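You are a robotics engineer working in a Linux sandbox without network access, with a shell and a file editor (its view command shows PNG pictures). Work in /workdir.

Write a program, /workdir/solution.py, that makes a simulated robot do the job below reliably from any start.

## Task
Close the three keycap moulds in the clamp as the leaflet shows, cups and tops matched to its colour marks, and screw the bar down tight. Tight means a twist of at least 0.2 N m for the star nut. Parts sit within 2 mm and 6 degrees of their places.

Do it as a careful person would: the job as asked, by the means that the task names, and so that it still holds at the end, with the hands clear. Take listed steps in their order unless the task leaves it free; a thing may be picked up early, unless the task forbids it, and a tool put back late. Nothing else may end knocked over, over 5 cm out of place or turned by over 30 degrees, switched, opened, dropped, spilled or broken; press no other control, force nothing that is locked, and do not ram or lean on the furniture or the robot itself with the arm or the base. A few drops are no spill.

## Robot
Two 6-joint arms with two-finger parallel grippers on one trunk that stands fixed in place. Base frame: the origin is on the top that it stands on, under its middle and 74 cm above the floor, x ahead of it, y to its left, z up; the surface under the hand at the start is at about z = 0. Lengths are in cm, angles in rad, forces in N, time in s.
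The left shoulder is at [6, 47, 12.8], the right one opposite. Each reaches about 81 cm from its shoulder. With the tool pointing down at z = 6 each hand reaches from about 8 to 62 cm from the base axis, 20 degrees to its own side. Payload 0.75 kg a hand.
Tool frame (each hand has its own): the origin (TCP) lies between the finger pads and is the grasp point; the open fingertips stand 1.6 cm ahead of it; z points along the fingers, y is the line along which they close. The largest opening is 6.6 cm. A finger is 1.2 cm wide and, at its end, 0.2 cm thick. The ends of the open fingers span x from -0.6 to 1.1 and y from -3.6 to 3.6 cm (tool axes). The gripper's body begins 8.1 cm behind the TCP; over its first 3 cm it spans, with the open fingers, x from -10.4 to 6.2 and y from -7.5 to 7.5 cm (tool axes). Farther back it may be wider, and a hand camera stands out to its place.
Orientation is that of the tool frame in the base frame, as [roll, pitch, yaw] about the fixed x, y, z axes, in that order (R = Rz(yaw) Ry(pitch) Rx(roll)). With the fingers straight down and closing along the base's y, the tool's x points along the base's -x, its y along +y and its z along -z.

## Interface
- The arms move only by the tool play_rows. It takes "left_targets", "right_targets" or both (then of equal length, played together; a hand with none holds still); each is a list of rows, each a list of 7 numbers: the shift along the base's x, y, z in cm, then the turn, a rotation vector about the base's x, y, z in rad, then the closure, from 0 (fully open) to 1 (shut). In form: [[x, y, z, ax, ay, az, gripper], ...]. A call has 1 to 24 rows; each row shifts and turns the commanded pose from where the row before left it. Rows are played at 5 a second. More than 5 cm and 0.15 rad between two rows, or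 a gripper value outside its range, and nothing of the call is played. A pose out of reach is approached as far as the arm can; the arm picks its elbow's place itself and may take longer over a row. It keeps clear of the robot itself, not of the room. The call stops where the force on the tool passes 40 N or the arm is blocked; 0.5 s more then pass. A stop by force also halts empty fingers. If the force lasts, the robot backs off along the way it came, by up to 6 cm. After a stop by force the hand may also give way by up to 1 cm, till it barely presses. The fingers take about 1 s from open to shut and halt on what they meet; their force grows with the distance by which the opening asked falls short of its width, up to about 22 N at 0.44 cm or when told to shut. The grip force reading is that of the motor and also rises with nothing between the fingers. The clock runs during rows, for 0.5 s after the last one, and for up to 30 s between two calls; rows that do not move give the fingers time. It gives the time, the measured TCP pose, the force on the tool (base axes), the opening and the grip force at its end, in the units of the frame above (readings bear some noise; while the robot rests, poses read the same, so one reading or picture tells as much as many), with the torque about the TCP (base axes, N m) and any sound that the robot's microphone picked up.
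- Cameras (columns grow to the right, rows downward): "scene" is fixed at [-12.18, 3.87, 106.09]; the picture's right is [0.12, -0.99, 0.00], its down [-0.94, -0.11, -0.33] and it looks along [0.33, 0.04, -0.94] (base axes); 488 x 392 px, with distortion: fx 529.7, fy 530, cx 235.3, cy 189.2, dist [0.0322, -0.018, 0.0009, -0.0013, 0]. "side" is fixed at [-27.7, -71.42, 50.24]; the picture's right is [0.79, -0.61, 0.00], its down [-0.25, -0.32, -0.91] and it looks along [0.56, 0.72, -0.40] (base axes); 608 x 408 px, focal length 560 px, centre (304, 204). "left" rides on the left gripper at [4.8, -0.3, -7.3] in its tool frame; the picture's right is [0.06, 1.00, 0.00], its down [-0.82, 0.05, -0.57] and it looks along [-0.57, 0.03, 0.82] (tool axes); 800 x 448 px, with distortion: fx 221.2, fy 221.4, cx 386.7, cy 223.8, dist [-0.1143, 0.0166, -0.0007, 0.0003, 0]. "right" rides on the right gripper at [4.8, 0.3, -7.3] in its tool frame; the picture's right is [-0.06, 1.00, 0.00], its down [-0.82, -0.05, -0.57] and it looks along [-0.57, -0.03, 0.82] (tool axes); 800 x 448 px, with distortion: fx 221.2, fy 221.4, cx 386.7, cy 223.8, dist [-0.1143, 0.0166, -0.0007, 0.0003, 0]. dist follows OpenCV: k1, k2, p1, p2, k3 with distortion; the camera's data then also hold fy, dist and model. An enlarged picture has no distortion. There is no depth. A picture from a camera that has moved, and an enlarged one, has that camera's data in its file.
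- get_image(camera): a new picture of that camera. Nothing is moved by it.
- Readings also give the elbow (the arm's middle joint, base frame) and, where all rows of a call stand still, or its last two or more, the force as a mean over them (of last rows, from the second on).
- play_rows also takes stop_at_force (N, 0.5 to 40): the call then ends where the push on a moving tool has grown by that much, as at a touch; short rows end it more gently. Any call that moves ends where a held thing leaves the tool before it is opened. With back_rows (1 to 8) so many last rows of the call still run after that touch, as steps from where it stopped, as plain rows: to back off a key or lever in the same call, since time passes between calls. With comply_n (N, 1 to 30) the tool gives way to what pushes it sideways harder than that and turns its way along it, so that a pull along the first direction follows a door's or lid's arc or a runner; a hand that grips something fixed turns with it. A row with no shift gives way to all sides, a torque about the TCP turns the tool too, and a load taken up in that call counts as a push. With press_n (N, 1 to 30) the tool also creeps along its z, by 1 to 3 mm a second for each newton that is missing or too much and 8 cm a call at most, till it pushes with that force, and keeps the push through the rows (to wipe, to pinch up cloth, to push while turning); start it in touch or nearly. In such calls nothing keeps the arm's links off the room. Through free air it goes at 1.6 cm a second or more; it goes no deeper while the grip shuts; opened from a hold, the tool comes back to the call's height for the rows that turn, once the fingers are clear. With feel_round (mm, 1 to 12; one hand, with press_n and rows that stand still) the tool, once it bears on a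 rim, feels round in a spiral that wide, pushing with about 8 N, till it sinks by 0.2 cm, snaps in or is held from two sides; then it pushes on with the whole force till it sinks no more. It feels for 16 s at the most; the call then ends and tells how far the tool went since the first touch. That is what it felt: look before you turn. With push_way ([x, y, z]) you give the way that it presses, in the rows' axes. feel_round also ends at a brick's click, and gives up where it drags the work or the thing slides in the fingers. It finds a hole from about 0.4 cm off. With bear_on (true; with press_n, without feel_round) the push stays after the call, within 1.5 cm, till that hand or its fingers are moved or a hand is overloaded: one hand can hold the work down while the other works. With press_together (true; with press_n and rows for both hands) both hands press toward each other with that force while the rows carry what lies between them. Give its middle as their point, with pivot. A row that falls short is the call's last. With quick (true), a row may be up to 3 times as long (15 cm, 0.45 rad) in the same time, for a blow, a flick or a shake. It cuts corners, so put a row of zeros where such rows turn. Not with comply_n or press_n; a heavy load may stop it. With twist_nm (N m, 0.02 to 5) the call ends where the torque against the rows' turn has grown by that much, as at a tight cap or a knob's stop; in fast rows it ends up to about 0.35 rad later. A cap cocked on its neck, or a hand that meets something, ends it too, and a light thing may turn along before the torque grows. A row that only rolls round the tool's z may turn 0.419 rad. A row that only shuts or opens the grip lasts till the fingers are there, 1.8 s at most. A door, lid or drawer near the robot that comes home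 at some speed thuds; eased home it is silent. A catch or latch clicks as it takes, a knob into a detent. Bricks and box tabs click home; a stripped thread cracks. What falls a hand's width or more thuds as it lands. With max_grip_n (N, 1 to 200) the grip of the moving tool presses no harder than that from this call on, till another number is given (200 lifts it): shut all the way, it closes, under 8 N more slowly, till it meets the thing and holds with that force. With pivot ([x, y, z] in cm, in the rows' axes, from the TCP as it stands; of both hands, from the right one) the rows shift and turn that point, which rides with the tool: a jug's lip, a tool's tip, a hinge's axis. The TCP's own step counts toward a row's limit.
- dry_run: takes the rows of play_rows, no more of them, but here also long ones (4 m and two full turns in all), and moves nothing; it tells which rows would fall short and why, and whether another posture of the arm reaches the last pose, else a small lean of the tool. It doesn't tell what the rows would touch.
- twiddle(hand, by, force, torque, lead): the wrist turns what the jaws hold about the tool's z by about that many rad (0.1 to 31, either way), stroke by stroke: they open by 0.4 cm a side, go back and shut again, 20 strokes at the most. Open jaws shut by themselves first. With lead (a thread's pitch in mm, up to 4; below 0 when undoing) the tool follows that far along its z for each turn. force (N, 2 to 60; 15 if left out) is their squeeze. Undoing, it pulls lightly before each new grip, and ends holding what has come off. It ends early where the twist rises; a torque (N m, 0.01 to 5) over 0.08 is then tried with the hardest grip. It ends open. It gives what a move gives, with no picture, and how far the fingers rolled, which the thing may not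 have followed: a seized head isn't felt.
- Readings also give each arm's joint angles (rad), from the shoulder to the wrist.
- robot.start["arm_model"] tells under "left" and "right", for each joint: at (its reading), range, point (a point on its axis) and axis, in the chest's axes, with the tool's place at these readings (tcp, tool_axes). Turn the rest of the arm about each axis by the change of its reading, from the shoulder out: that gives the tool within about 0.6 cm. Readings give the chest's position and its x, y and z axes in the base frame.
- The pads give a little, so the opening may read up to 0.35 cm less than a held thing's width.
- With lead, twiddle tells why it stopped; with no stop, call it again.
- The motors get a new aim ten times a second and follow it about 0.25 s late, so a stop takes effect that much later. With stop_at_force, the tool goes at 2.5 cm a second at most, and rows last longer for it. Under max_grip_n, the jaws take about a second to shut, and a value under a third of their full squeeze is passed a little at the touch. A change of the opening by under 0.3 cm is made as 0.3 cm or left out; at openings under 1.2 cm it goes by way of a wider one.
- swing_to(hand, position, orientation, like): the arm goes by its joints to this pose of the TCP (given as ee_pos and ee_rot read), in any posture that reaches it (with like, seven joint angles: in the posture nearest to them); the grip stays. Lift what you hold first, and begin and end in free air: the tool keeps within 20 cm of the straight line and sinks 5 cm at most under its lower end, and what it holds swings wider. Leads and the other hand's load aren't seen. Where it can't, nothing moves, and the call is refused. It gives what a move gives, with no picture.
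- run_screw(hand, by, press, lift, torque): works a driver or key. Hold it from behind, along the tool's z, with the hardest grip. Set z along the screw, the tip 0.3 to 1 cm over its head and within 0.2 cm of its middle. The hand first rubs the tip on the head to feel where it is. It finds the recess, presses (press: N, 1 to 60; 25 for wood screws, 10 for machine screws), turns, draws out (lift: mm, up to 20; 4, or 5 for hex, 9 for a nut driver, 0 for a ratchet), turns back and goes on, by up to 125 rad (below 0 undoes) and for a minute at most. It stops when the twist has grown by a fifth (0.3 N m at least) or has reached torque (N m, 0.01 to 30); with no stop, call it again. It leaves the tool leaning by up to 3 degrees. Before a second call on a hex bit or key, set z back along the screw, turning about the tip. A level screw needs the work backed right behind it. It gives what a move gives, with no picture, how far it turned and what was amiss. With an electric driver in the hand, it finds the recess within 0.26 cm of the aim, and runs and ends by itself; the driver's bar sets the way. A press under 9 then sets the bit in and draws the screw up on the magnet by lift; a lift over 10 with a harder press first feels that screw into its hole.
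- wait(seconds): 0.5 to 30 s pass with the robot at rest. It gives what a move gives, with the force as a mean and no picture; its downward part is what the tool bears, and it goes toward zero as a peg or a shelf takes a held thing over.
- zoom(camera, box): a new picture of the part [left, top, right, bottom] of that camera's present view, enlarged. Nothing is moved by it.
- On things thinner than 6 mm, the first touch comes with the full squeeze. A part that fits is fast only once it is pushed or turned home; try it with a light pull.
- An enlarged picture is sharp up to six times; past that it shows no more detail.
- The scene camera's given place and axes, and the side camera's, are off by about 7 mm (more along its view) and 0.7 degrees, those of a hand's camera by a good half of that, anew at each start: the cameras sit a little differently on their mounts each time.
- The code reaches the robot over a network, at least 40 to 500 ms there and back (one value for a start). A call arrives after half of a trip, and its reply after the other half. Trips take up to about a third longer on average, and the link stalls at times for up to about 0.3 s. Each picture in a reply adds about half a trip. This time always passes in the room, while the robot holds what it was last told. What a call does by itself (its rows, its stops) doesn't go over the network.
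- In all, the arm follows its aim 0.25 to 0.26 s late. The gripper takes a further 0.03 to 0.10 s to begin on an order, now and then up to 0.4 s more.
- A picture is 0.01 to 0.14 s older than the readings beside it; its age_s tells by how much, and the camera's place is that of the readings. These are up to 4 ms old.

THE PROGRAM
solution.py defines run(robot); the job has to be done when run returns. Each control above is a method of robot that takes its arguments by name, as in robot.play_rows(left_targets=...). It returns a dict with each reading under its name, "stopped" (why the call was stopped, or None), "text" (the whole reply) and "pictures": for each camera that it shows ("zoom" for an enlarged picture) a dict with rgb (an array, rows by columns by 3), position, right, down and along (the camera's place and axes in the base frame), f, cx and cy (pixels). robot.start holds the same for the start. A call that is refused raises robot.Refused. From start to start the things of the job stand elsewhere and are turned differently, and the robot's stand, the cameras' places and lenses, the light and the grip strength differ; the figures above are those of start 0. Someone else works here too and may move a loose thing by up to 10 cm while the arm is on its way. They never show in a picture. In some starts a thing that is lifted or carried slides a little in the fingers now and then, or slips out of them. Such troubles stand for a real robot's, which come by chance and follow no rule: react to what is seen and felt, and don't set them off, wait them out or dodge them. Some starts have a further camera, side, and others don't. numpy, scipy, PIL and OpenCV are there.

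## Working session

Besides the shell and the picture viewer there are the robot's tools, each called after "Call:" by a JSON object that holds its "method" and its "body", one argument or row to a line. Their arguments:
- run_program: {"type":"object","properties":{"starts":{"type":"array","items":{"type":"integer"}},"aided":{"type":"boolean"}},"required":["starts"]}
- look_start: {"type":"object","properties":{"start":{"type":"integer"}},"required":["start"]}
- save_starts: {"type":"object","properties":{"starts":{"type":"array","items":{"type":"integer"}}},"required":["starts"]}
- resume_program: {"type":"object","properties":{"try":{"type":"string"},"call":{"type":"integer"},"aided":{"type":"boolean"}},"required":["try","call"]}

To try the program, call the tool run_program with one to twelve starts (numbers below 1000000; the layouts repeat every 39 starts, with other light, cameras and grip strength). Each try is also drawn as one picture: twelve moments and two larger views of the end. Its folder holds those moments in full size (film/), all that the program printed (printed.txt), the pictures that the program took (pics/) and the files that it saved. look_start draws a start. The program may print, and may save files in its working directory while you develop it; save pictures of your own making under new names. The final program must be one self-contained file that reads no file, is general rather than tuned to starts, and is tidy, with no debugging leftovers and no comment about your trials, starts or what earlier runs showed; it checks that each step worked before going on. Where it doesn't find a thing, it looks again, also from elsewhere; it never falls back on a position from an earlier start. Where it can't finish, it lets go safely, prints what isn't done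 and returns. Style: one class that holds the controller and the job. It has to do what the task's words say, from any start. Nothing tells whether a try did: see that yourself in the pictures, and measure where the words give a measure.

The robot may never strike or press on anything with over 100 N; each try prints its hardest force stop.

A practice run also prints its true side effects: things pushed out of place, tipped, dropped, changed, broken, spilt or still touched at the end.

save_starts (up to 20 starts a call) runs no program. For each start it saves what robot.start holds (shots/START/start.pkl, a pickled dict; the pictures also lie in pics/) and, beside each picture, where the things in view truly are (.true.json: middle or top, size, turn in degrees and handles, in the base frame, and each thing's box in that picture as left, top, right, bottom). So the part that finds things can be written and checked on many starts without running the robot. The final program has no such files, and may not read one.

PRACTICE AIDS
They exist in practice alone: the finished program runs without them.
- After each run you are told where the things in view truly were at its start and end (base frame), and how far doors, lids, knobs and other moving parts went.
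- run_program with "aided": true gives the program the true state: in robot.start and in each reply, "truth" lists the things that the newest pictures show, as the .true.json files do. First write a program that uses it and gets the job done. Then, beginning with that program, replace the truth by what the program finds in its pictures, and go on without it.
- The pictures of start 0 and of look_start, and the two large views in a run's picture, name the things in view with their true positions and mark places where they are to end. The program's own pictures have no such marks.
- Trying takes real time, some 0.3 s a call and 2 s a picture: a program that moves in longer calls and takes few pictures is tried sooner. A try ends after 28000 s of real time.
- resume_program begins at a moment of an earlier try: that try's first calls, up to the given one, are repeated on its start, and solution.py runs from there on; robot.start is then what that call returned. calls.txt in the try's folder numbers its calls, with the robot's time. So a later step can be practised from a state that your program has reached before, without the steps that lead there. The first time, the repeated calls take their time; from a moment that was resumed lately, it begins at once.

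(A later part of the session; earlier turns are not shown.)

Call:
{"method": "run_program", "body": {
  "starts": [55,56,57,58,59,60,61,62,63,64,72,75]
}}

```text
start 55: the program ran to its end; ended at 1870 s after 1259 calls; force stops 0; side effects: none; picture: runs/057_start55/film.png
truly, at the start (base frame, cm): mould clamp middle [26.2, 8.6, 3.5], turned -87.0 degrees; mould cup middle [21.5, 25.1, 1.4], turned -95.0 degrees; mould cup middle [9.3, 24.2, 1.4], turned -76.0 degrees; mould cup middle [27.9, 32.3, 1.4], turned 36.0 degrees; stem core middle [18.2, 4.9, 1.2], turned 36.0 degrees; stem core middle [20.5, 30.1, 1.2], turned 90.0 degrees; stem core middle [17.3, 37.4, 1.2], turned -87.0 degrees; mould top middle [32.7, -13.3, 0.8], turned -155.0 degrees; mould top middle [16.5, 17.7, 0.8], turned 148.0 degrees; mould top middle [39.3, -24.4, 0.8], turned 89.0 degrees; pressure bar middle [33.5, 10.0, 0.5], turned -90.0 degrees; star nut middle [27.5, 44.6, 0.7], turned -176.0 degrees; star nut middle [10.9, -3.1, 0.7], turned 107.0 degrees; mould leaflet middle [49.0, 28.0, 13.3], turned -94.0 degrees; volume knob middle [34.2, 55.1, 0.8], turned -90.0 degrees; pad keycap middle [29.4, 55.1, 0.6], turned -88.0 degrees
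truly, at the end (base frame, cm): mould clamp middle [24.9, 8.3, 3.5], turned -91.0 degrees; mould cup middle [24.9, 8.3, 2.2], turned -91.0 degrees; mould cup middle [24.8, 2.3, 2.2], turned 89.0 degrees; mould cup middle [25.1, 14.3, 2.2], turned -91.0 degrees; stem core middle [24.8, 2.2, 3.1], turned -1.0 degrees; stem core middle [24.9, 8.2, 3.1], turned 89.0 degrees; stem core middle [25.1, 14.2, 3.1], turned -91.0 degrees; mould top middle [24.8, 2.2, 3.8], turned 89.0 degrees; mould top middle [25.1, 14.2, 3.8], turned 89.0 degrees; mould top middle [24.9, 8.2, 3.8], turned 89.0 degrees; pressure bar middle [25.0, 8.2, 5.1], turned -91.0 degrees; star nut middle [25.1, 18.5, 6.2], turned 88.0 degrees; star nut middle [24.7, -1.9, 6.2], turned 24.0 degrees; pad switch middle [19.8, 55.1, 0.8], turned -94.0 degrees; pad switch middle [19.8, 59.9, 0.8], turned -86.0 degrees; pad switch middle [24.6, 59.9, 0.8], turned -92.0 degrees
Trying again: the cup is not where it was.
Trying again: the core is not where it was.
The moulds are closed and both nuts are tight.

start 56: the program ran to its end; ended at 1470 s after 1118 calls; force stops 0; side effects: none; picture: runs/057_start56/film.png
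truly, at the start (base frame, cm): mould clamp middle [22.8, -1.7, 3.5], turned -89.0 degrees; mould cup middle [29.9, 31.4, 1.4], turned -43.0 degrees; mould cup middle [12.6, -2.2, 1.4], turned 44.0 degrees; mould cup middle [26.1, 16.4, 1.4], turned -126.0 degrees; stem core middle [34.0, 20.1, 1.2], turned -21.0 degrees; stem core middle [49.0, -3.5, 1.2], turned -53.0 degrees; stem core middle [37.2, -18.5, 1.2], turned -35.0 degrees; mould top middle [23.8, -30.9, 0.8], turned -136.0 degrees; mould top middle [30.4, -19.7, 0.8], turned 120.0 degrees; mould top middle [43.3, -26.3, 0.8], turned 4.0 degrees; pressure bar middle [33.3, -0.6, 0.5], turned -86.0 degrees; star nut middle [17.5, 13.8, 0.7], turned -84.0 degrees; star nut middle [6.6, -13.9, 0.7], turned 78.0 degrees; mould leaflet middle [47.2, 22.5, 13.3], turned -89.0 degrees
truly, at the end (base frame, cm): mould clamp middle [22.2, -1.4, 3.5], turned -89.0 degrees; mould cup middle [22.3, -1.3, 2.2], turned 91.0 degrees; mould cup middle [22.4, -7.3, 2.2], turned 91.0 degrees; mould cup middle [22.1, 4.7, 2.2], turned -89.0 degrees; stem core middle [22.1, 4.6, 3.1], turned 1.0 degrees; stem core middle [22.4, -7.4, 3.1], turned 91.0 degrees; stem core middle [22.3, -1.4, 3.1], turned 1.0 degrees; mould top middle [22.4, -7.4, 3.8], turned -89.0 degrees; mould top middle [22.1, 4.6, 3.8], turned -89.0 degrees; mould top middle [22.3, -1.4, 3.8], turned 91.0 degrees; pressure bar middle [22.3, -1.4, 5.1], turned -89.0 degrees; star nut middle [22.0, 8.8, 6.2], turned -89.0 degrees; star nut middle [22.4, -11.6, 6.2], turned 28.0 degrees; pad switch middle [19.8, 54.7, 0.8], turned -91.0 degrees; pad switch middle [24.6, 54.7, 0.8], turned -84.0 degrees; pad switch middle [19.8, 59.5, 0.8], turned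 -96.0 degrees
Trying again: the cup is not where it was.
The moulds are closed and both nuts are tight.

start 57: the program ran to its end; ended at 1589 s after 1278 calls; force stops 0; side effects: none; picture: runs/057_start57/film.png
truly, at the start (base frame, cm): mould clamp middle [22.5, 7.1, 3.5], turned -84.0 degrees; mould cup middle [15.9, 28.1, 1.4], turned 155.0 degrees; mould cup middle [23.8, 25.0, 1.4], turned -104.0 degrees; mould cup middle [4.5, 26.3, 1.4], turned -38.0 degrees; stem core middle [17.3, 41.0, 1.2], turned 171.0 degrees; stem core middle [14.4, 9.0, 1.2], turned 11.0 degrees; stem core middle [30.2, 27.5, 1.2], turned -153.0 degrees; mould top middle [7.5, 13.4, 0.8], turned 108.0 degrees; mould top middle [36.9, -11.9, 0.8], turned 7.0 degrees; mould top middle [11.8, -8.7, 0.8], turned -61.0 degrees; pressure bar middle [31.9, 9.5, 0.5], turned -91.0 degrees; star nut middle [26.9, 32.3, 0.7], turned -98.0 degrees; star nut middle [37.3, 0.0, 0.7], turned 103.0 degrees; mould leaflet middle [47.6, 26.5, 13.3], turned -87.0 degrees; pad keycap middle [29.4, 55.1, 0.6], turned -88.0 degrees; volume knob middle [34.2, 55.1, 0.8], turned -90.0 degrees
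truly, at the end (base frame, cm): mould clamp middle [21.7, 7.6, 3.5], turned -84.0 degrees; mould cup middle [21.7, 7.5, 2.2], turned 96.0 degrees; mould cup middle [22.3, 1.6, 2.2], turned -84.0 degrees; mould cup middle [21.1, 13.5, 2.2], turned -84.0 degrees; stem core middle [21.1, 13.5, 3.1], turned -174.0 degrees; stem core middle [21.7, 7.5, 3.1], turned 6.0 degrees; stem core middle [22.4, 1.6, 3.1], turned -174.0 degrees; mould top middle [22.3, 1.6, 3.8], turned 96.0 degrees; mould top middle [21.1, 13.5, 3.8], turned -84.0 degrees; mould top middle [21.7, 7.5, 3.8], turned -84.0 degrees; pressure bar middle [21.8, 7.5, 5.1], turned -84.0 degrees; star nut middle [20.7, 17.7, 6.2], turned -143.0 degrees; star nut middle [22.7, -2.6, 6.2], turned 156.0 degrees; pad switch middle [19.8, 55.1, 0.8], turned -94.0 degrees; pad switch middle [24.6, 59.9, 0.8], turned -92.0 degrees; pad switch middle [19.8, 59.9, 0.8], turned -86.0 degrees
The moulds are closed and both nuts are tight.

start 58: the program ran to its end; ended at 1430 s after 1165 calls; force stops 0; side effects: none; picture: runs/057_start58/film.png
truly, at the start (base frame, cm): mould clamp middle [24.6, 4.1, 3.5], turned -96.0 degrees; mould cup middle [14.4, 11.9, 1.4], turned -129.0 degrees; mould cup middle [27.4, 23.3, 1.4], turned -175.0 degrees; mould cup middle [13.8, 24.2, 1.4], turned -55.0 degrees; stem core middle [26.7, -10.6, 1.2], turned 6.0 degrees; stem core middle [10.9, -6.2, 1.2], turned -55.0 degrees; stem core middle [33.1, -7.7, 1.2], turned 179.0 degrees; mould top middle [17.0, -18.4, 0.8], turned 106.0 degrees; mould top middle [8.5, 4.6, 0.8], turned -159.0 degrees; mould top middle [32.3, -25.9, 0.8], turned 17.0 degrees; pressure bar middle [33.9, 7.4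, 0.5], turned -84.0 degrees; star nut middle [30.2, -15.6, 0.7], turned 179.0 degrees; star nut middle [23.6, -30.4, 0.7], turned -169.0 degrees; mould leaflet middle [49.2, 23.4, 13.3], turned -88.0 degrees; volume knob middle [34.2, 45.1, 0.8], turned -90.0 degrees; pad keycap middle [29.4, 45.1, 0.6], turned -88.0 degrees
truly, at the end (base frame, cm): mould clamp middle [23.6, 3.9, 3.5], turned -97.0 degrees; mould cup middle [23.6, 3.9, 2.2], turned 83.0 degrees; mould cup middle [22.8, -2.0, 2.2], turned 83.0 degrees; mould cup middle [24.3, 9.9, 2.2], turned -97.0 degrees; stem core middle [23.7, 3.9, 3.1], turned -7.0 degrees; stem core middle [24.3, 9.9, 3.1], turned -97.0 degrees; stem core middle [22.9, -2.1, 3.1], turned 173.0 degrees; mould top middle [22.9, -2.1, 3.8], turned 83.0 degrees; mould top middle [24.4, 9.9, 3.8], turned 83.0 degrees; mould top middle [23.6, 3.9, 3.8], turned 83.0 degrees; pressure bar middle [23.6, 3.9, 5.1], turned -97.0 degrees; star nut middle [22.4, -6.2, 6.2], turned 142.0 degrees; star nut middle [24.8, 14.1, 6.2], turned 143.0 degrees; pad switch middle [19.8, 54.7, 0.8], turned -91.0 degrees; pad switch middle [24.6, 54.7, 0.8], turned -84.0 degrees; pad switch middle [19.8, 59.5, 0.8], turned -96.0 degrees
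The moulds are closed and both nuts are tight.

start 59: the program ran to its end; ended at 1806 s after 1280 calls; force stops 0; side effects: none; picture: runs/057_start59/film.png
truly, at the start (base frame, cm): mould clamp middle [24.9, -8.1, 3.5], turned -84.0 degrees; mould cup middle [25.7, 19.9, 1.4], turned -163.0 degrees; mould cup middle [24.9, 9.5, 1.4], turned 53.0 degrees; mould cup middle [17.3, 8.5, 1.4], turned -11.0 degrees; stem core middle [10.8, -20.5, 1.2], turned 116.0 degrees; stem core middle [6.0, -12.6, 1.2], turned 125.0 degrees; stem core middle [34.2, -37.3, 1.2], turned 136.0 degrees; mould top middle [47.0, -27.3, 0.8], turned 5.0 degrees; mould top middle [13.4, -9.7, 0.8], turned -155.0 degrees; mould top middle [20.9, -30.0, 0.8], turned -62.0 degrees; pressure bar middle [34.1, -3.8, 0.5], turned -86.0 degrees; star nut middle [12.8, 16.9, 0.7], turned 136.0 degrees; star nut middle [42.0, -20.5, 0.7], turned 135.0 degrees; pad keycap middle [34.2, 44.9, 0.6], turned -93.0 degrees; pad keycap middle [34.2, 49.7, 0.6], turned -87.0 degrees; volume knob middle [34.2, 40.1, 0.8], turned -90.0 degrees
truly, at the end (base frame, cm): mould clamp middle [24.3, -7.8, 3.5], turned -83.0 degrees; mould cup middle [24.3, -7.7, 2.2], turned -83.0 degrees; mould cup middle [25.0, -13.7, 2.2], turned 97.0 degrees; mould cup middle [23.6, -1.8, 2.2], turned -83.0 degrees; stem core middle [24.4, -7.8, 3.1], turned -173.0 degrees; mould top middle [24.9, -13.7, 3.8], turned 97.0 degrees; mould top middle [23.6, -1.8, 3.8], turned -83.0 degrees; mould top middle [24.3, -7.8, 3.8], turned -83.0 degrees; pressure bar middle [24.3, -7.9, 5.1], turned -84.0 degrees; star nut middle [23.1, 2.3, 6.2], turned 157.0 degrees; star nut middle [25.4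, -17.9, 6.2], turned 175.0 degrees; pad switch middle [24.6, 54.5, 0.8], turned -89.0 degrees; pad switch middle [19.8, 54.5, 0.8], turned -96.0 degrees; pad switch middle [24.6, 49.7, 0.8], turned -84.0 degrees; pad switch middle [19.8, 49.7, 0.8], turned -91.0 degrees; pad keycap middle [29.4, 54.5, 0.6], turned -96.0 degrees
Trying again: the cup is not where it was.
The moulds are closed and both nuts are tight.

start 60: the program ran to its end; ended at 1114 s after 819 calls; force stops 0; side effects: none; picture: runs/057_start60/film.png
truly, at the start (base frame, cm): mould clamp middle [26.6, 3.7, 3.5], turned -90.0 degrees; mould cup middle [31.4, 38.0, 1.4], turned -138.0 degrees; mould cup middle [8.1, 17.4, 1.4], turned -177.0 degrees; mould cup middle [25.7, 27.3, 1.4], turned 71.0 degrees; stem core middle [19.2, 10.3, 1.2], turned -97.0 degrees; stem core middle [18.3, 1.9, 1.2], turned -68.0 degrees; stem core middle [9.0, 7.9, 1.2], turned -152.0 degrees; mould top middle [32.0, -27.1, 0.8], turned 7.0 degrees; mould top middle [14.3, -31.8, 0.8], turned 94.0 degrees; mould top middle [22.3, -13.7, 0.8], turned 69.0 degrees; pressure bar middle [33.5, 0.0, 0.5], turned -90.0 degrees; star nut middle [15.5, 15.0, 0.7], turned 69.0 degrees; star nut middle [39.5, -12.7, 0.7], turned -104.0 degrees; mould leaflet middle [48.4, 18.2, 13.3], turned -93.0 degrees; volume knob middle [34.2, 45.1, 0.8], turned -90.0 degrees; pad keycap middle [29.4, 45.1, 0.6], turned -88.0 degrees
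truly, at the end (base frame, cm): mould clamp middle [26.6, 3.7, 3.5], turned -90.0 degrees; mould cup middle [26.6, 3.8, 2.2], turned -90.0 degrees; mould cup middle [26.6, -2.3, 2.2], turned -90.0 degrees; mould cup middle [26.5, 9.7, 2.2], turned 90.0 degrees; stem core middle [26.6, 3.8, 3.1], turned -90.0 degrees; stem core middle [26.5, 9.7, 3.1], turned -180.0 degrees; stem core middle [26.6, -2.3, 3.1], turned 91.0 degrees; mould top middle [26.6, -2.3, 3.8], turned 90.0 degrees; mould top middle [26.5, 9.7, 3.8], turned -90.0 degrees; mould top middle [26.6, 3.8, 3.8], turned -89.0 degrees; pressure bar middle [33.5, 0.0, 0.5], turned -90.0 degrees; star nut middle [15.5, 15.0, 0.7], turned 69.0 degrees; star nut middle [39.5, -12.7, 0.7], turned -104.0 degrees; pad switch middle [19.8, 54.7, 0.8], turned -91.0 degrees; pad switch middle [24.6, 54.7, 0.8], turned -84.0 degrees; pad switch middle [19.8, 59.5, 0.8], turned -96.0 degrees
Trying again: the cup is not where it was.
Trying again: the bar is not in the right hand.
Trying again: the bar is not in the right hand.
Trying again: the bar is not in the right hand.
Trying again: the bar is not in the right hand.
Trying again: the bar is not in the right hand.
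Trying again: the bar is not in the right hand.
Trying again: the bar is not in the right hand.
Trying again: the bar is not in the right hand.
Trying again: the bar is not in the right hand.
Trying again: the bar is not in the right hand.
Giving up: seating a bar did not succeed in 10 tries.
Not done: a bar is not in its place; a nut is not in its place; a nut is not in its place; a nut is not known to be tight; a nut is not known to be tight.

start 61: the program ran to its end; ended at 2175 s after 1613 calls; force stops 0; side effects: none; picture: runs/057_start61/film.png
truly, at the start (base frame, cm): mould clamp middle [23.5, 10.6, 3.5], turned -85.0 degrees; mould cup middle [33.4, 27.9, 1.4], turned -54.0 degrees; mould cup middle [22.0, 40.1, 1.4], turned 7.0 degrees; mould cup middle [2.8, 13.5, 1.4], turned 152.0 degrees; stem core middle [27.0, -4.7, 1.2], turned -108.0 degrees; stem core middle [7.6, -0.4, 1.2], turned -7.0 degrees; stem core middle [43.6, 0.9, 1.2], turned 138.0 degrees; mould top middle [14.1, 6.7, 0.8], turned 5.0 degrees; mould top middle [16.5, -6.2, 0.8], turned 100.0 degrees; mould top middle [26.0, -17.9, 0.8], turned 105.0 degrees; pressure bar middle [32.4, 9.7, 0.5], turned -91.0 degrees; star nut middle [12.3, 34.4, 0.7], turned -141.0 degrees; star nut middle [37.0, -5.0, 0.7], turned -169.0 degrees; mould leaflet middle [49.2, 26.5, 13.3], turned -92.0 degrees; volume knob middle [34.2, 55.1, 0.8], turned -90.0 degrees; pad keycap middle [29.4, 55.1, 0.6], turned -88.0 degrees
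truly, at the end (base frame, cm): mould clamp middle [23.0, 11.1, 3.5], turned -87.0 degrees; mould cup middle [23.0, 11.0, 2.2], turned 93.0 degrees; mould cup middle [23.3, 5.1, 2.2], turned -87.0 degrees; mould cup middle [22.6, 17.0, 2.2], turned 94.0 degrees; stem core middle [23.3, 5.0, 3.1], turned 93.0 degrees; stem core middle [22.6, 17.0, 3.1], turned -86.0 degrees; stem core middle [22.9, 11.0, 3.1], turned -177.0 degrees; mould top middle [23.2, 5.0, 3.8], turned -87.0 degrees; mould top middle [22.6, 17.0, 3.8], turned 94.0 degrees; mould top middle [22.9, 11.0, 3.8], turned 93.0 degrees; pressure bar middle [23.0, 11.0, 5.1], turned -87.0 degrees; star nut middle [22.4, 21.2, 6.2], turned 153.0 degrees; star nut middle [23.5, 0.9, 6.2], turned -150.0 degrees; pad switch middle [19.8, 55.1, 0.8], turned -94.0 degrees; pad switch middle [24.6, 59.9, 0.8], turned -92.0 degrees; pad switch middle [19.8, 59.9, 0.8], turned -86.0 degrees
The moulds are closed and both nuts are tight.

start 62: the program ran to its end; ended at 1813 s after 1353 calls; force stops 0; side effects: none; picture: runs/057_start62/film.png
truly, at the start (base frame, cm): mould clamp middle [23.7, 7.1, 3.5], turned -100.0 degrees; mould cup middle [32.0, 44.6, 1.4], turned 44.0 degrees; mould cup middle [4.4, 14.2, 1.4], turned 32.0 degrees; mould cup middle [13.9, 6.9, 1.4], turned 99.0 degrees; stem core middle [22.0, -12.2, 1.2], turned -105.0 degrees; stem core middle [34.0, 26.7, 1.2], turned 22.0 degrees; stem core middle [6.6, 5.6, 1.2], turned -140.0 degrees; mould top middle [42.5, 4.2, 0.8], turned -90.0 degrees; mould top middle [8.2, -7.2, 0.8], turned 17.0 degrees; mould top middle [34.3, -23.1, 0.8], turned -67.0 degrees; pressure bar middle [34.6, 7.0, 0.5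], turned -89.0 degrees; star nut middle [23.4, 35.1, 0.7], turned 97.0 degrees; star nut middle [41.3, -4.4, 0.7], turned -68.0 degrees; mould leaflet middle [48.5, 30.5, 13.3], turned -92.0 degrees; green t-shirt middle [69.6, -20.0, 0.2], its own corners (two of the hem, then the upper outer ends) [[87.9, -6.5, 0.2], [87.8, -33.4, 0.5], [60.9, -40.9, 0.3], [60.9, 0.9, 0.3]], the middle of its top edge [53.6, -20.0, 0.2], 100% lying open
truly, at the end (base frame, cm): mould clamp middle [23.3, 7.4, 3.5], turned -102.0 degrees; mould cup middle [23.3, 7.5, 2.2], turned 78.0 degrees; mould cup middle [22.1, 1.6, 2.2], turned 78.0 degrees; mould cup middle [24.6, 13.3, 2.2], turned 78.0 degrees; stem core middle [22.2, 1.6, 3.1], turned -102.0 degrees; stem core middle [23.3, 7.4, 3.1], turned 168.0 degrees; mould top middle [22.2, 1.5, 3.8], turned -102.0 degrees; mould top middle [24.7, 13.3, 3.8], turned 78.0 degrees; mould top middle [23.4, 7.4, 3.8], turned 78.0 degrees; pressure bar middle [23.4, 7.3, 5.1], turned 78.0 degrees; star nut middle [25.5, 17.4, 6.2], turned -97.0 degrees; star nut middle [21.2, -2.6, 6.2], turned 6.0 degrees; pad switch middle [19.8, 55.1, 0.8], turned -94.0 degrees; pad switch middle [19.8, 59.9, 0.8], turned -86.0 degrees; pad switch middle [24.6, 59.9, 0.8], turned -92.0 degrees; pad keycap middle [29.4, 55.1, 0.6], turned -88.0 degrees
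Trying again: the fingers have not got round the core.
The moulds are closed and both nuts are tight.

start 63: the program ran to its end; ended at 1668 s after 1302 calls; force stops 0; side effects: none; picture: runs/057_start63/film.png
truly, at the start (base frame, cm): mould clamp middle [26.6, 1.6, 3.5], turned -95.0 degrees; mould cup middle [8.1, -9.9, 1.4], turned 27.0 degrees; mould cup middle [28.5, 33.5, 1.4], turned -159.0 degrees; mould cup middle [9.1, 1.9, 1.4], turned -170.0 degrees; stem core middle [37.9, 1.5, 1.2], turned -16.0 degrees; stem core middle [18.3, 11.5, 1.2], turned -50.0 degrees; stem core middle [9.5, -24.4, 1.2], turned -27.0 degrees; mould top middle [20.6, 21.1, 0.8], turned -8.0 degrees; mould top middle [46.5, -14.4, 0.8], turned -111.0 degrees; mould top middle [11.0, -32.6, 0.8], turned -114.0 degrees; pressure bar middle [39.7, -29.7, 0.5], turned 148.0 degrees; star nut middle [37.6, 24.8, 0.7], turned -38.0 degrees; star nut middle [15.1, -0.3, 0.7], turned -67.0 degrees; volume knob middle [34.2, 45.1, 0.8], turned -90.0 degrees; pad keycap middle [34.2, 49.9, 0.6], turned -93.0 degrees; pad keycap middle [34.2, 54.7, 0.6], turned -87.0 degrees
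truly, at the end (base frame, cm): mould clamp middle [25.8, 1.4, 3.5], turned -94.0 degrees; mould cup middle [25.7, 1.4, 2.2], turned 86.0 degrees; mould cup middle [25.3, -4.6, 2.2], turned -94.0 degrees; mould cup middle [26.1, 7.4, 2.2], turned 86.0 degrees; stem core middle [26.1, 7.4, 3.1], turned 176.0 degrees; stem core middle [25.7, 1.4, 3.1], turned -94.0 degrees; stem core middle [25.3, -4.5, 3.1], turned -4.0 degrees; mould top middle [25.3, -4.5, 3.8], turned 86.0 degrees; mould top middle [26.1, 7.4, 3.8], turned -94.0 degrees; mould top middle [25.7, 1.4, 3.8], turned 86.0 degrees; pressure bar middle [25.7, 1.5, 5.1], turned -94.0 degrees; star nut middle [26.4, 11.6, 6.2], turned 121.0 degrees; star nut middle [25.1, -8.8, 6.3], turned -34.0 degrees; pad switch middle [19.8, 54.7, 0.8], turned -91.0 degrees; pad switch middle [24.6, 54.7, 0.8], turned -84.0 degrees; pad switch middle [19.8, 59.5, 0.8], turned -96.0 degrees
Trying again: the core is not where it was.
The moulds are closed and both nuts are tight.

start 64: the program ran to its end; ended at 1598 s after 1175 calls; force stops 0; side effects: none; picture: runs/057_start64/film.png
truly, at the start (base frame, cm): mould clamp middle [26.4, 2.0, 3.5], turned -89.0 degrees; mould cup middle [14.9, 17.2, 1.4], turned 75.0 degrees; mould cup middle [9.4, 7.8, 1.4], turned 62.0 degrees; mould cup middle [16.2, 28.7, 1.4], turned 41.0 degrees; stem core middle [19.1, -0.3, 1.2], turned -83.0 degrees; stem core middle [25.7, -13.6, 1.2], turned -104.0 degrees; stem core middle [29.3, -22.4, 1.2], turned 130.0 degrees; mould top middle [16.9, -13.6, 0.8], turned 112.0 degrees; mould top middle [42.8, -4.7, 0.8], turned -28.0 degrees; mould top middle [17.1, -25.1, 0.8], turned -157.0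 degrees; pressure bar middle [34.8, 1.7, 0.5], turned -90.0 degrees; star nut middle [23.9, 29.9, 0.7], turned 162.0 degrees; star nut middle [14.0, -4.2, 0.7], turned 59.0 degrees; mould leaflet middle [48.5, 21.8, 13.3], turned -88.0 degrees
truly, at the end (base frame, cm): mould clamp middle [25.1, 2.2, 3.5], turned -92.0 degrees; mould cup middle [25.1, 2.3, 2.2], turned 88.0 degrees; mould cup middle [24.9, -3.8, 2.2], turned 88.0 degrees; mould cup middle [25.3, 8.2, 2.2], turned 88.0 degrees; stem core middle [25.3, 8.2, 3.1], turned -92.0 degrees; stem core middle [24.9, -3.8, 3.1], turned -92.0 degrees; stem core middle [25.1, 2.2, 3.1], turned 178.0 degrees; mould top middle [24.9, -3.8, 3.8], turned 88.0 degrees; mould top middle [25.3, 8.2, 3.8], turned -92.0 degrees; mould top middle [25.1, 2.2, 3.8], turned -92.0 degrees; pressure bar middle [25.2, 2.2, 5.1], turned -92.0 degrees; star nut middle [25.5, 12.4, 6.2], turned 89.0 degrees; star nut middle [24.8, -8.0, 6.2], turned -11.0 degrees; pad switch middle [19.8, 54.7, 0.8], turned -91.0 degrees; pad switch middle [19.8, 59.5, 0.8], turned -96.0 degrees; pad switch middle [24.6, 54.7, 0.8], turned -84.0 degrees
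The moulds are closed and both nuts are tight.

start 72: the program ran to its end; ended at 1762 s after 1238 calls; force stops 0; side effects: none; picture: runs/057_start72/film.png
truly, at the start (base frame, cm): mould clamp middle [20.3, -19.9, 3.5], turned 164.0 degrees; mould cup middle [12.8, 14.0, 1.4], turned -86.0 degrees; mould cup middle [18.2, 30.3, 1.4], turned -3.0 degrees; mould cup middle [33.2, 21.8, 1.4], turned -48.0 degrees; stem core middle [27.9, -8.4, 1.2], turned -166.0 degrees; stem core middle [17.2, -36.6, 1.2], turned 25.0 degrees; stem core middle [39.7, -26.5, 1.2], turned -126.0 degrees; mould top middle [44.8, -6.7, 0.8], turned 96.0 degrees; mould top middle [20.6, 6.5, 0.8], turned 99.0 degrees; mould top middle [47.8, -23.7, 0.8], turned -82.0 degrees; pressure bar middle [33.5, 0.0, 0.5], turned -90.0 degrees; star nut middle [21.8, -8.8, 0.7], turned 22.0 degrees; star nut middle [28.7, 2.3, 0.7], turned 84.0 degrees; mould leaflet middle [49.1, 19.3, 13.3], turned -90.0 degrees
truly, at the end (base frame, cm): mould clamp middle [20.2, -20.2, 3.5], turned 164.0 degrees; mould cup middle [20.2, -20.2, 2.2], turned -16.0 degrees; mould cup middle [14.5, -18.6, 2.2], turned -16.0 degrees; mould cup middle [26.0, -21.8, 2.2], turned -16.0 degrees; stem core middle [25.9, -21.8, 3.1], turned 74.0 degrees; stem core middle [14.4, -18.5, 3.1], turned 164.0 degrees; stem core middle [20.2, -20.2, 3.1], turned 164.0 degrees; mould top middle [14.4, -18.5, 3.8], turned 164.0 degrees; mould top middle [26.0, -21.8, 3.8], turned 164.0 degrees; mould top middle [20.2, -20.2, 3.8], turned 164.0 degrees; pressure bar middle [20.1, -20.3, 5.1], turned 164.0 degrees; star nut middle [10.4, -17.5, 6.2], turned 51.0 degrees; star nut middle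 [30.0, -23.0, 6.2], turned -142.0 degrees; pad switch middle [24.6, 54.7, 0.8], turned -84.0 degrees; pad switch middle [19.8, 54.7, 0.8], turned -91.0 degrees; pad switch middle [24.6, 59.5, 0.8], turned -89.0 degrees
Trying again: the clamp is not where it was.
Trying again: the clamp is not where it was.
Trying again: the clamp is not where it was.
Trying again: the clamp is not where it was.
The moulds are closed and both nuts are tight.

start 75: the program ran to its end; ended at 203 s after 177 calls; force stops 0; side effects: none; picture: runs/057_start75/film.png
truly, at the start (base frame, cm): mould clamp middle [17.7, -22.6, 3.5], turned 148.0 degrees; mould cup middle [20.4, 20.3, 1.4], turned -164.0 degrees; mould cup middle [34.4, 36.5, 1.4], turned -179.0 degrees; mould cup middle [25.7, 31.4, 1.4], turned -73.0 degrees; stem core middle [7.5, 20.4, 1.2], turned 93.0 degrees; stem core middle [12.6, 2.4, 1.2], turned -86.0 degrees; stem core middle [11.2, -6.1, 1.2], turned -72.0 degrees; mould top middle [19.3, 6.5, 0.8], turned -113.0 degrees; mould top middle [18.8, -9.3, 0.8], turned -10.0 degrees; mould top middle [44.7, -8.0, 0.8], turned -41.0 degrees; pressure bar middle [30.6, 10.3, 0.5], turned -107.0 degrees; star nut middle [19.4, 30.6, 0.7], turned -165.0 degrees; star nut middle [25.1, -6.0, 0.7], turned -150.0 degrees; mould leaflet middle [52.3, 25.9, 13.3], turned -88.0 degrees
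truly, at the end (base frame, cm): mould clamp middle [17.7, -22.6, 3.5], turned 148.0 degrees; mould cup middle [20.4, 20.3, 1.4], turned -164.0 degrees; mould cup middle [34.4, 36.5, 1.4], turned -179.0 degrees; mould cup middle [25.7, 31.4, 1.4], turned -73.0 degrees; stem core middle [7.5, 20.4, 1.2], turned 93.0 degrees; stem core middle [12.6, 2.4, 1.2], turned -86.0 degrees; stem core middle [11.2, -6.1, 1.2], turned -72.0 degrees; mould top middle [19.3, 6.5, 0.8], turned -113.0 degrees; mould top middle [18.8, -9.3, 0.8], turned -10.0 degrees; mould top middle [44.7, -8.0, 0.8], turned -41.0 degrees; pressure bar middle [30.6, 10.3, 0.5], turned -107.0 degrees; star nut middle [19.4, 30.6, 0.7], turned -165.0 degrees; star nut middle [25.1, -6.0, 0.7], turned -150.0 degrees; pad switch middle [19.8, 55.1, 0.8], turned -94.0 degrees; pad switch middle [19.8, 59.9, 0.8], turned -86.0 degrees; pad switch middle [24.6, 59.9, 0.8], turned -92.0 degrees
Trying again: the clamp is not where it was.
Trying again: the clamp is not where it was.
Trying again: the clamp is not where it was.
Trying again: the clamp is not where it was.
Trying again: the clamp is not where it was.
Trying again: the clamp is not where it was.
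Trying again: the clamp is not where it was.
Trying again: the clamp is not where it was.
Trying again: the clamp is not where it was.
Trying again: the clamp is not where it was.
Giving up: finding the clamp did not succeed in 10 tries.
Not done: a cup is not in its place; a cup is not in its place; a cup is not in its place; a core is not in its place; a core is not in its place; a core is not in its place; a top is not in its place; a top is not in its place; a top is not in its place; a bar is not in its place; a nut is not in its place; a nut is not in its place; a nut is not known to be tight; a nut is not known to be tight.
```

```bash
cd /workdir; ls runs | tail -15; wc -l src/*.py; cat dev/build.sh; cat dev/full.py; cat dev/lg.sh
```

```text
054_start50
055_start50
056_start50
057_start55
057_start56
057_start57
057_start58
057_start59
057_start60
057_start61
057_start62
057_start63
057_start64
057_start72
057_start75
  205 src/a_geometry.py
  193 src/b_parts.py
  165 src/c_pictures.py
   82 src/d_finding.py
  293 src/e_control.py
  162 src/f_survey.py
  100 src/g_plan.py
  283 src/h_parts.py
  125 src/i_nuts.py
   55 src/j_job.py
    4 src/z_run.py
 1667 total
#!/bin/bash
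# build.sh [experiment file] ; without one: the final program
cd /workdir
if [ -n "$1" ]; then cat src/[a-y]_*.py dev/devtail.py "$1" > solution.py; else cat src/[a-z]_*.py | grep -v 'self.note' > solution.py; fi
python3 -m py_compile solution.py
def run(robot):
    s=Dev(Counter(robot)); s.run(); s.log('END')
#!/bin/bash
# lg.sh run [from-pattern] : compact log
sed -n "/${2:-.}/,\$p" /workdir/runs/$1/log.txt | sed -E 's/ +/ /g; s/ t=[0-9]+//; s/\[ /[/g; s/ \]/]/g; s/(#[0-9]+ sight .* n=[0-9]+ \[[^]]*\]).*/\1/' | grep -v checkpoint | cut -c1-${W:-170}
```

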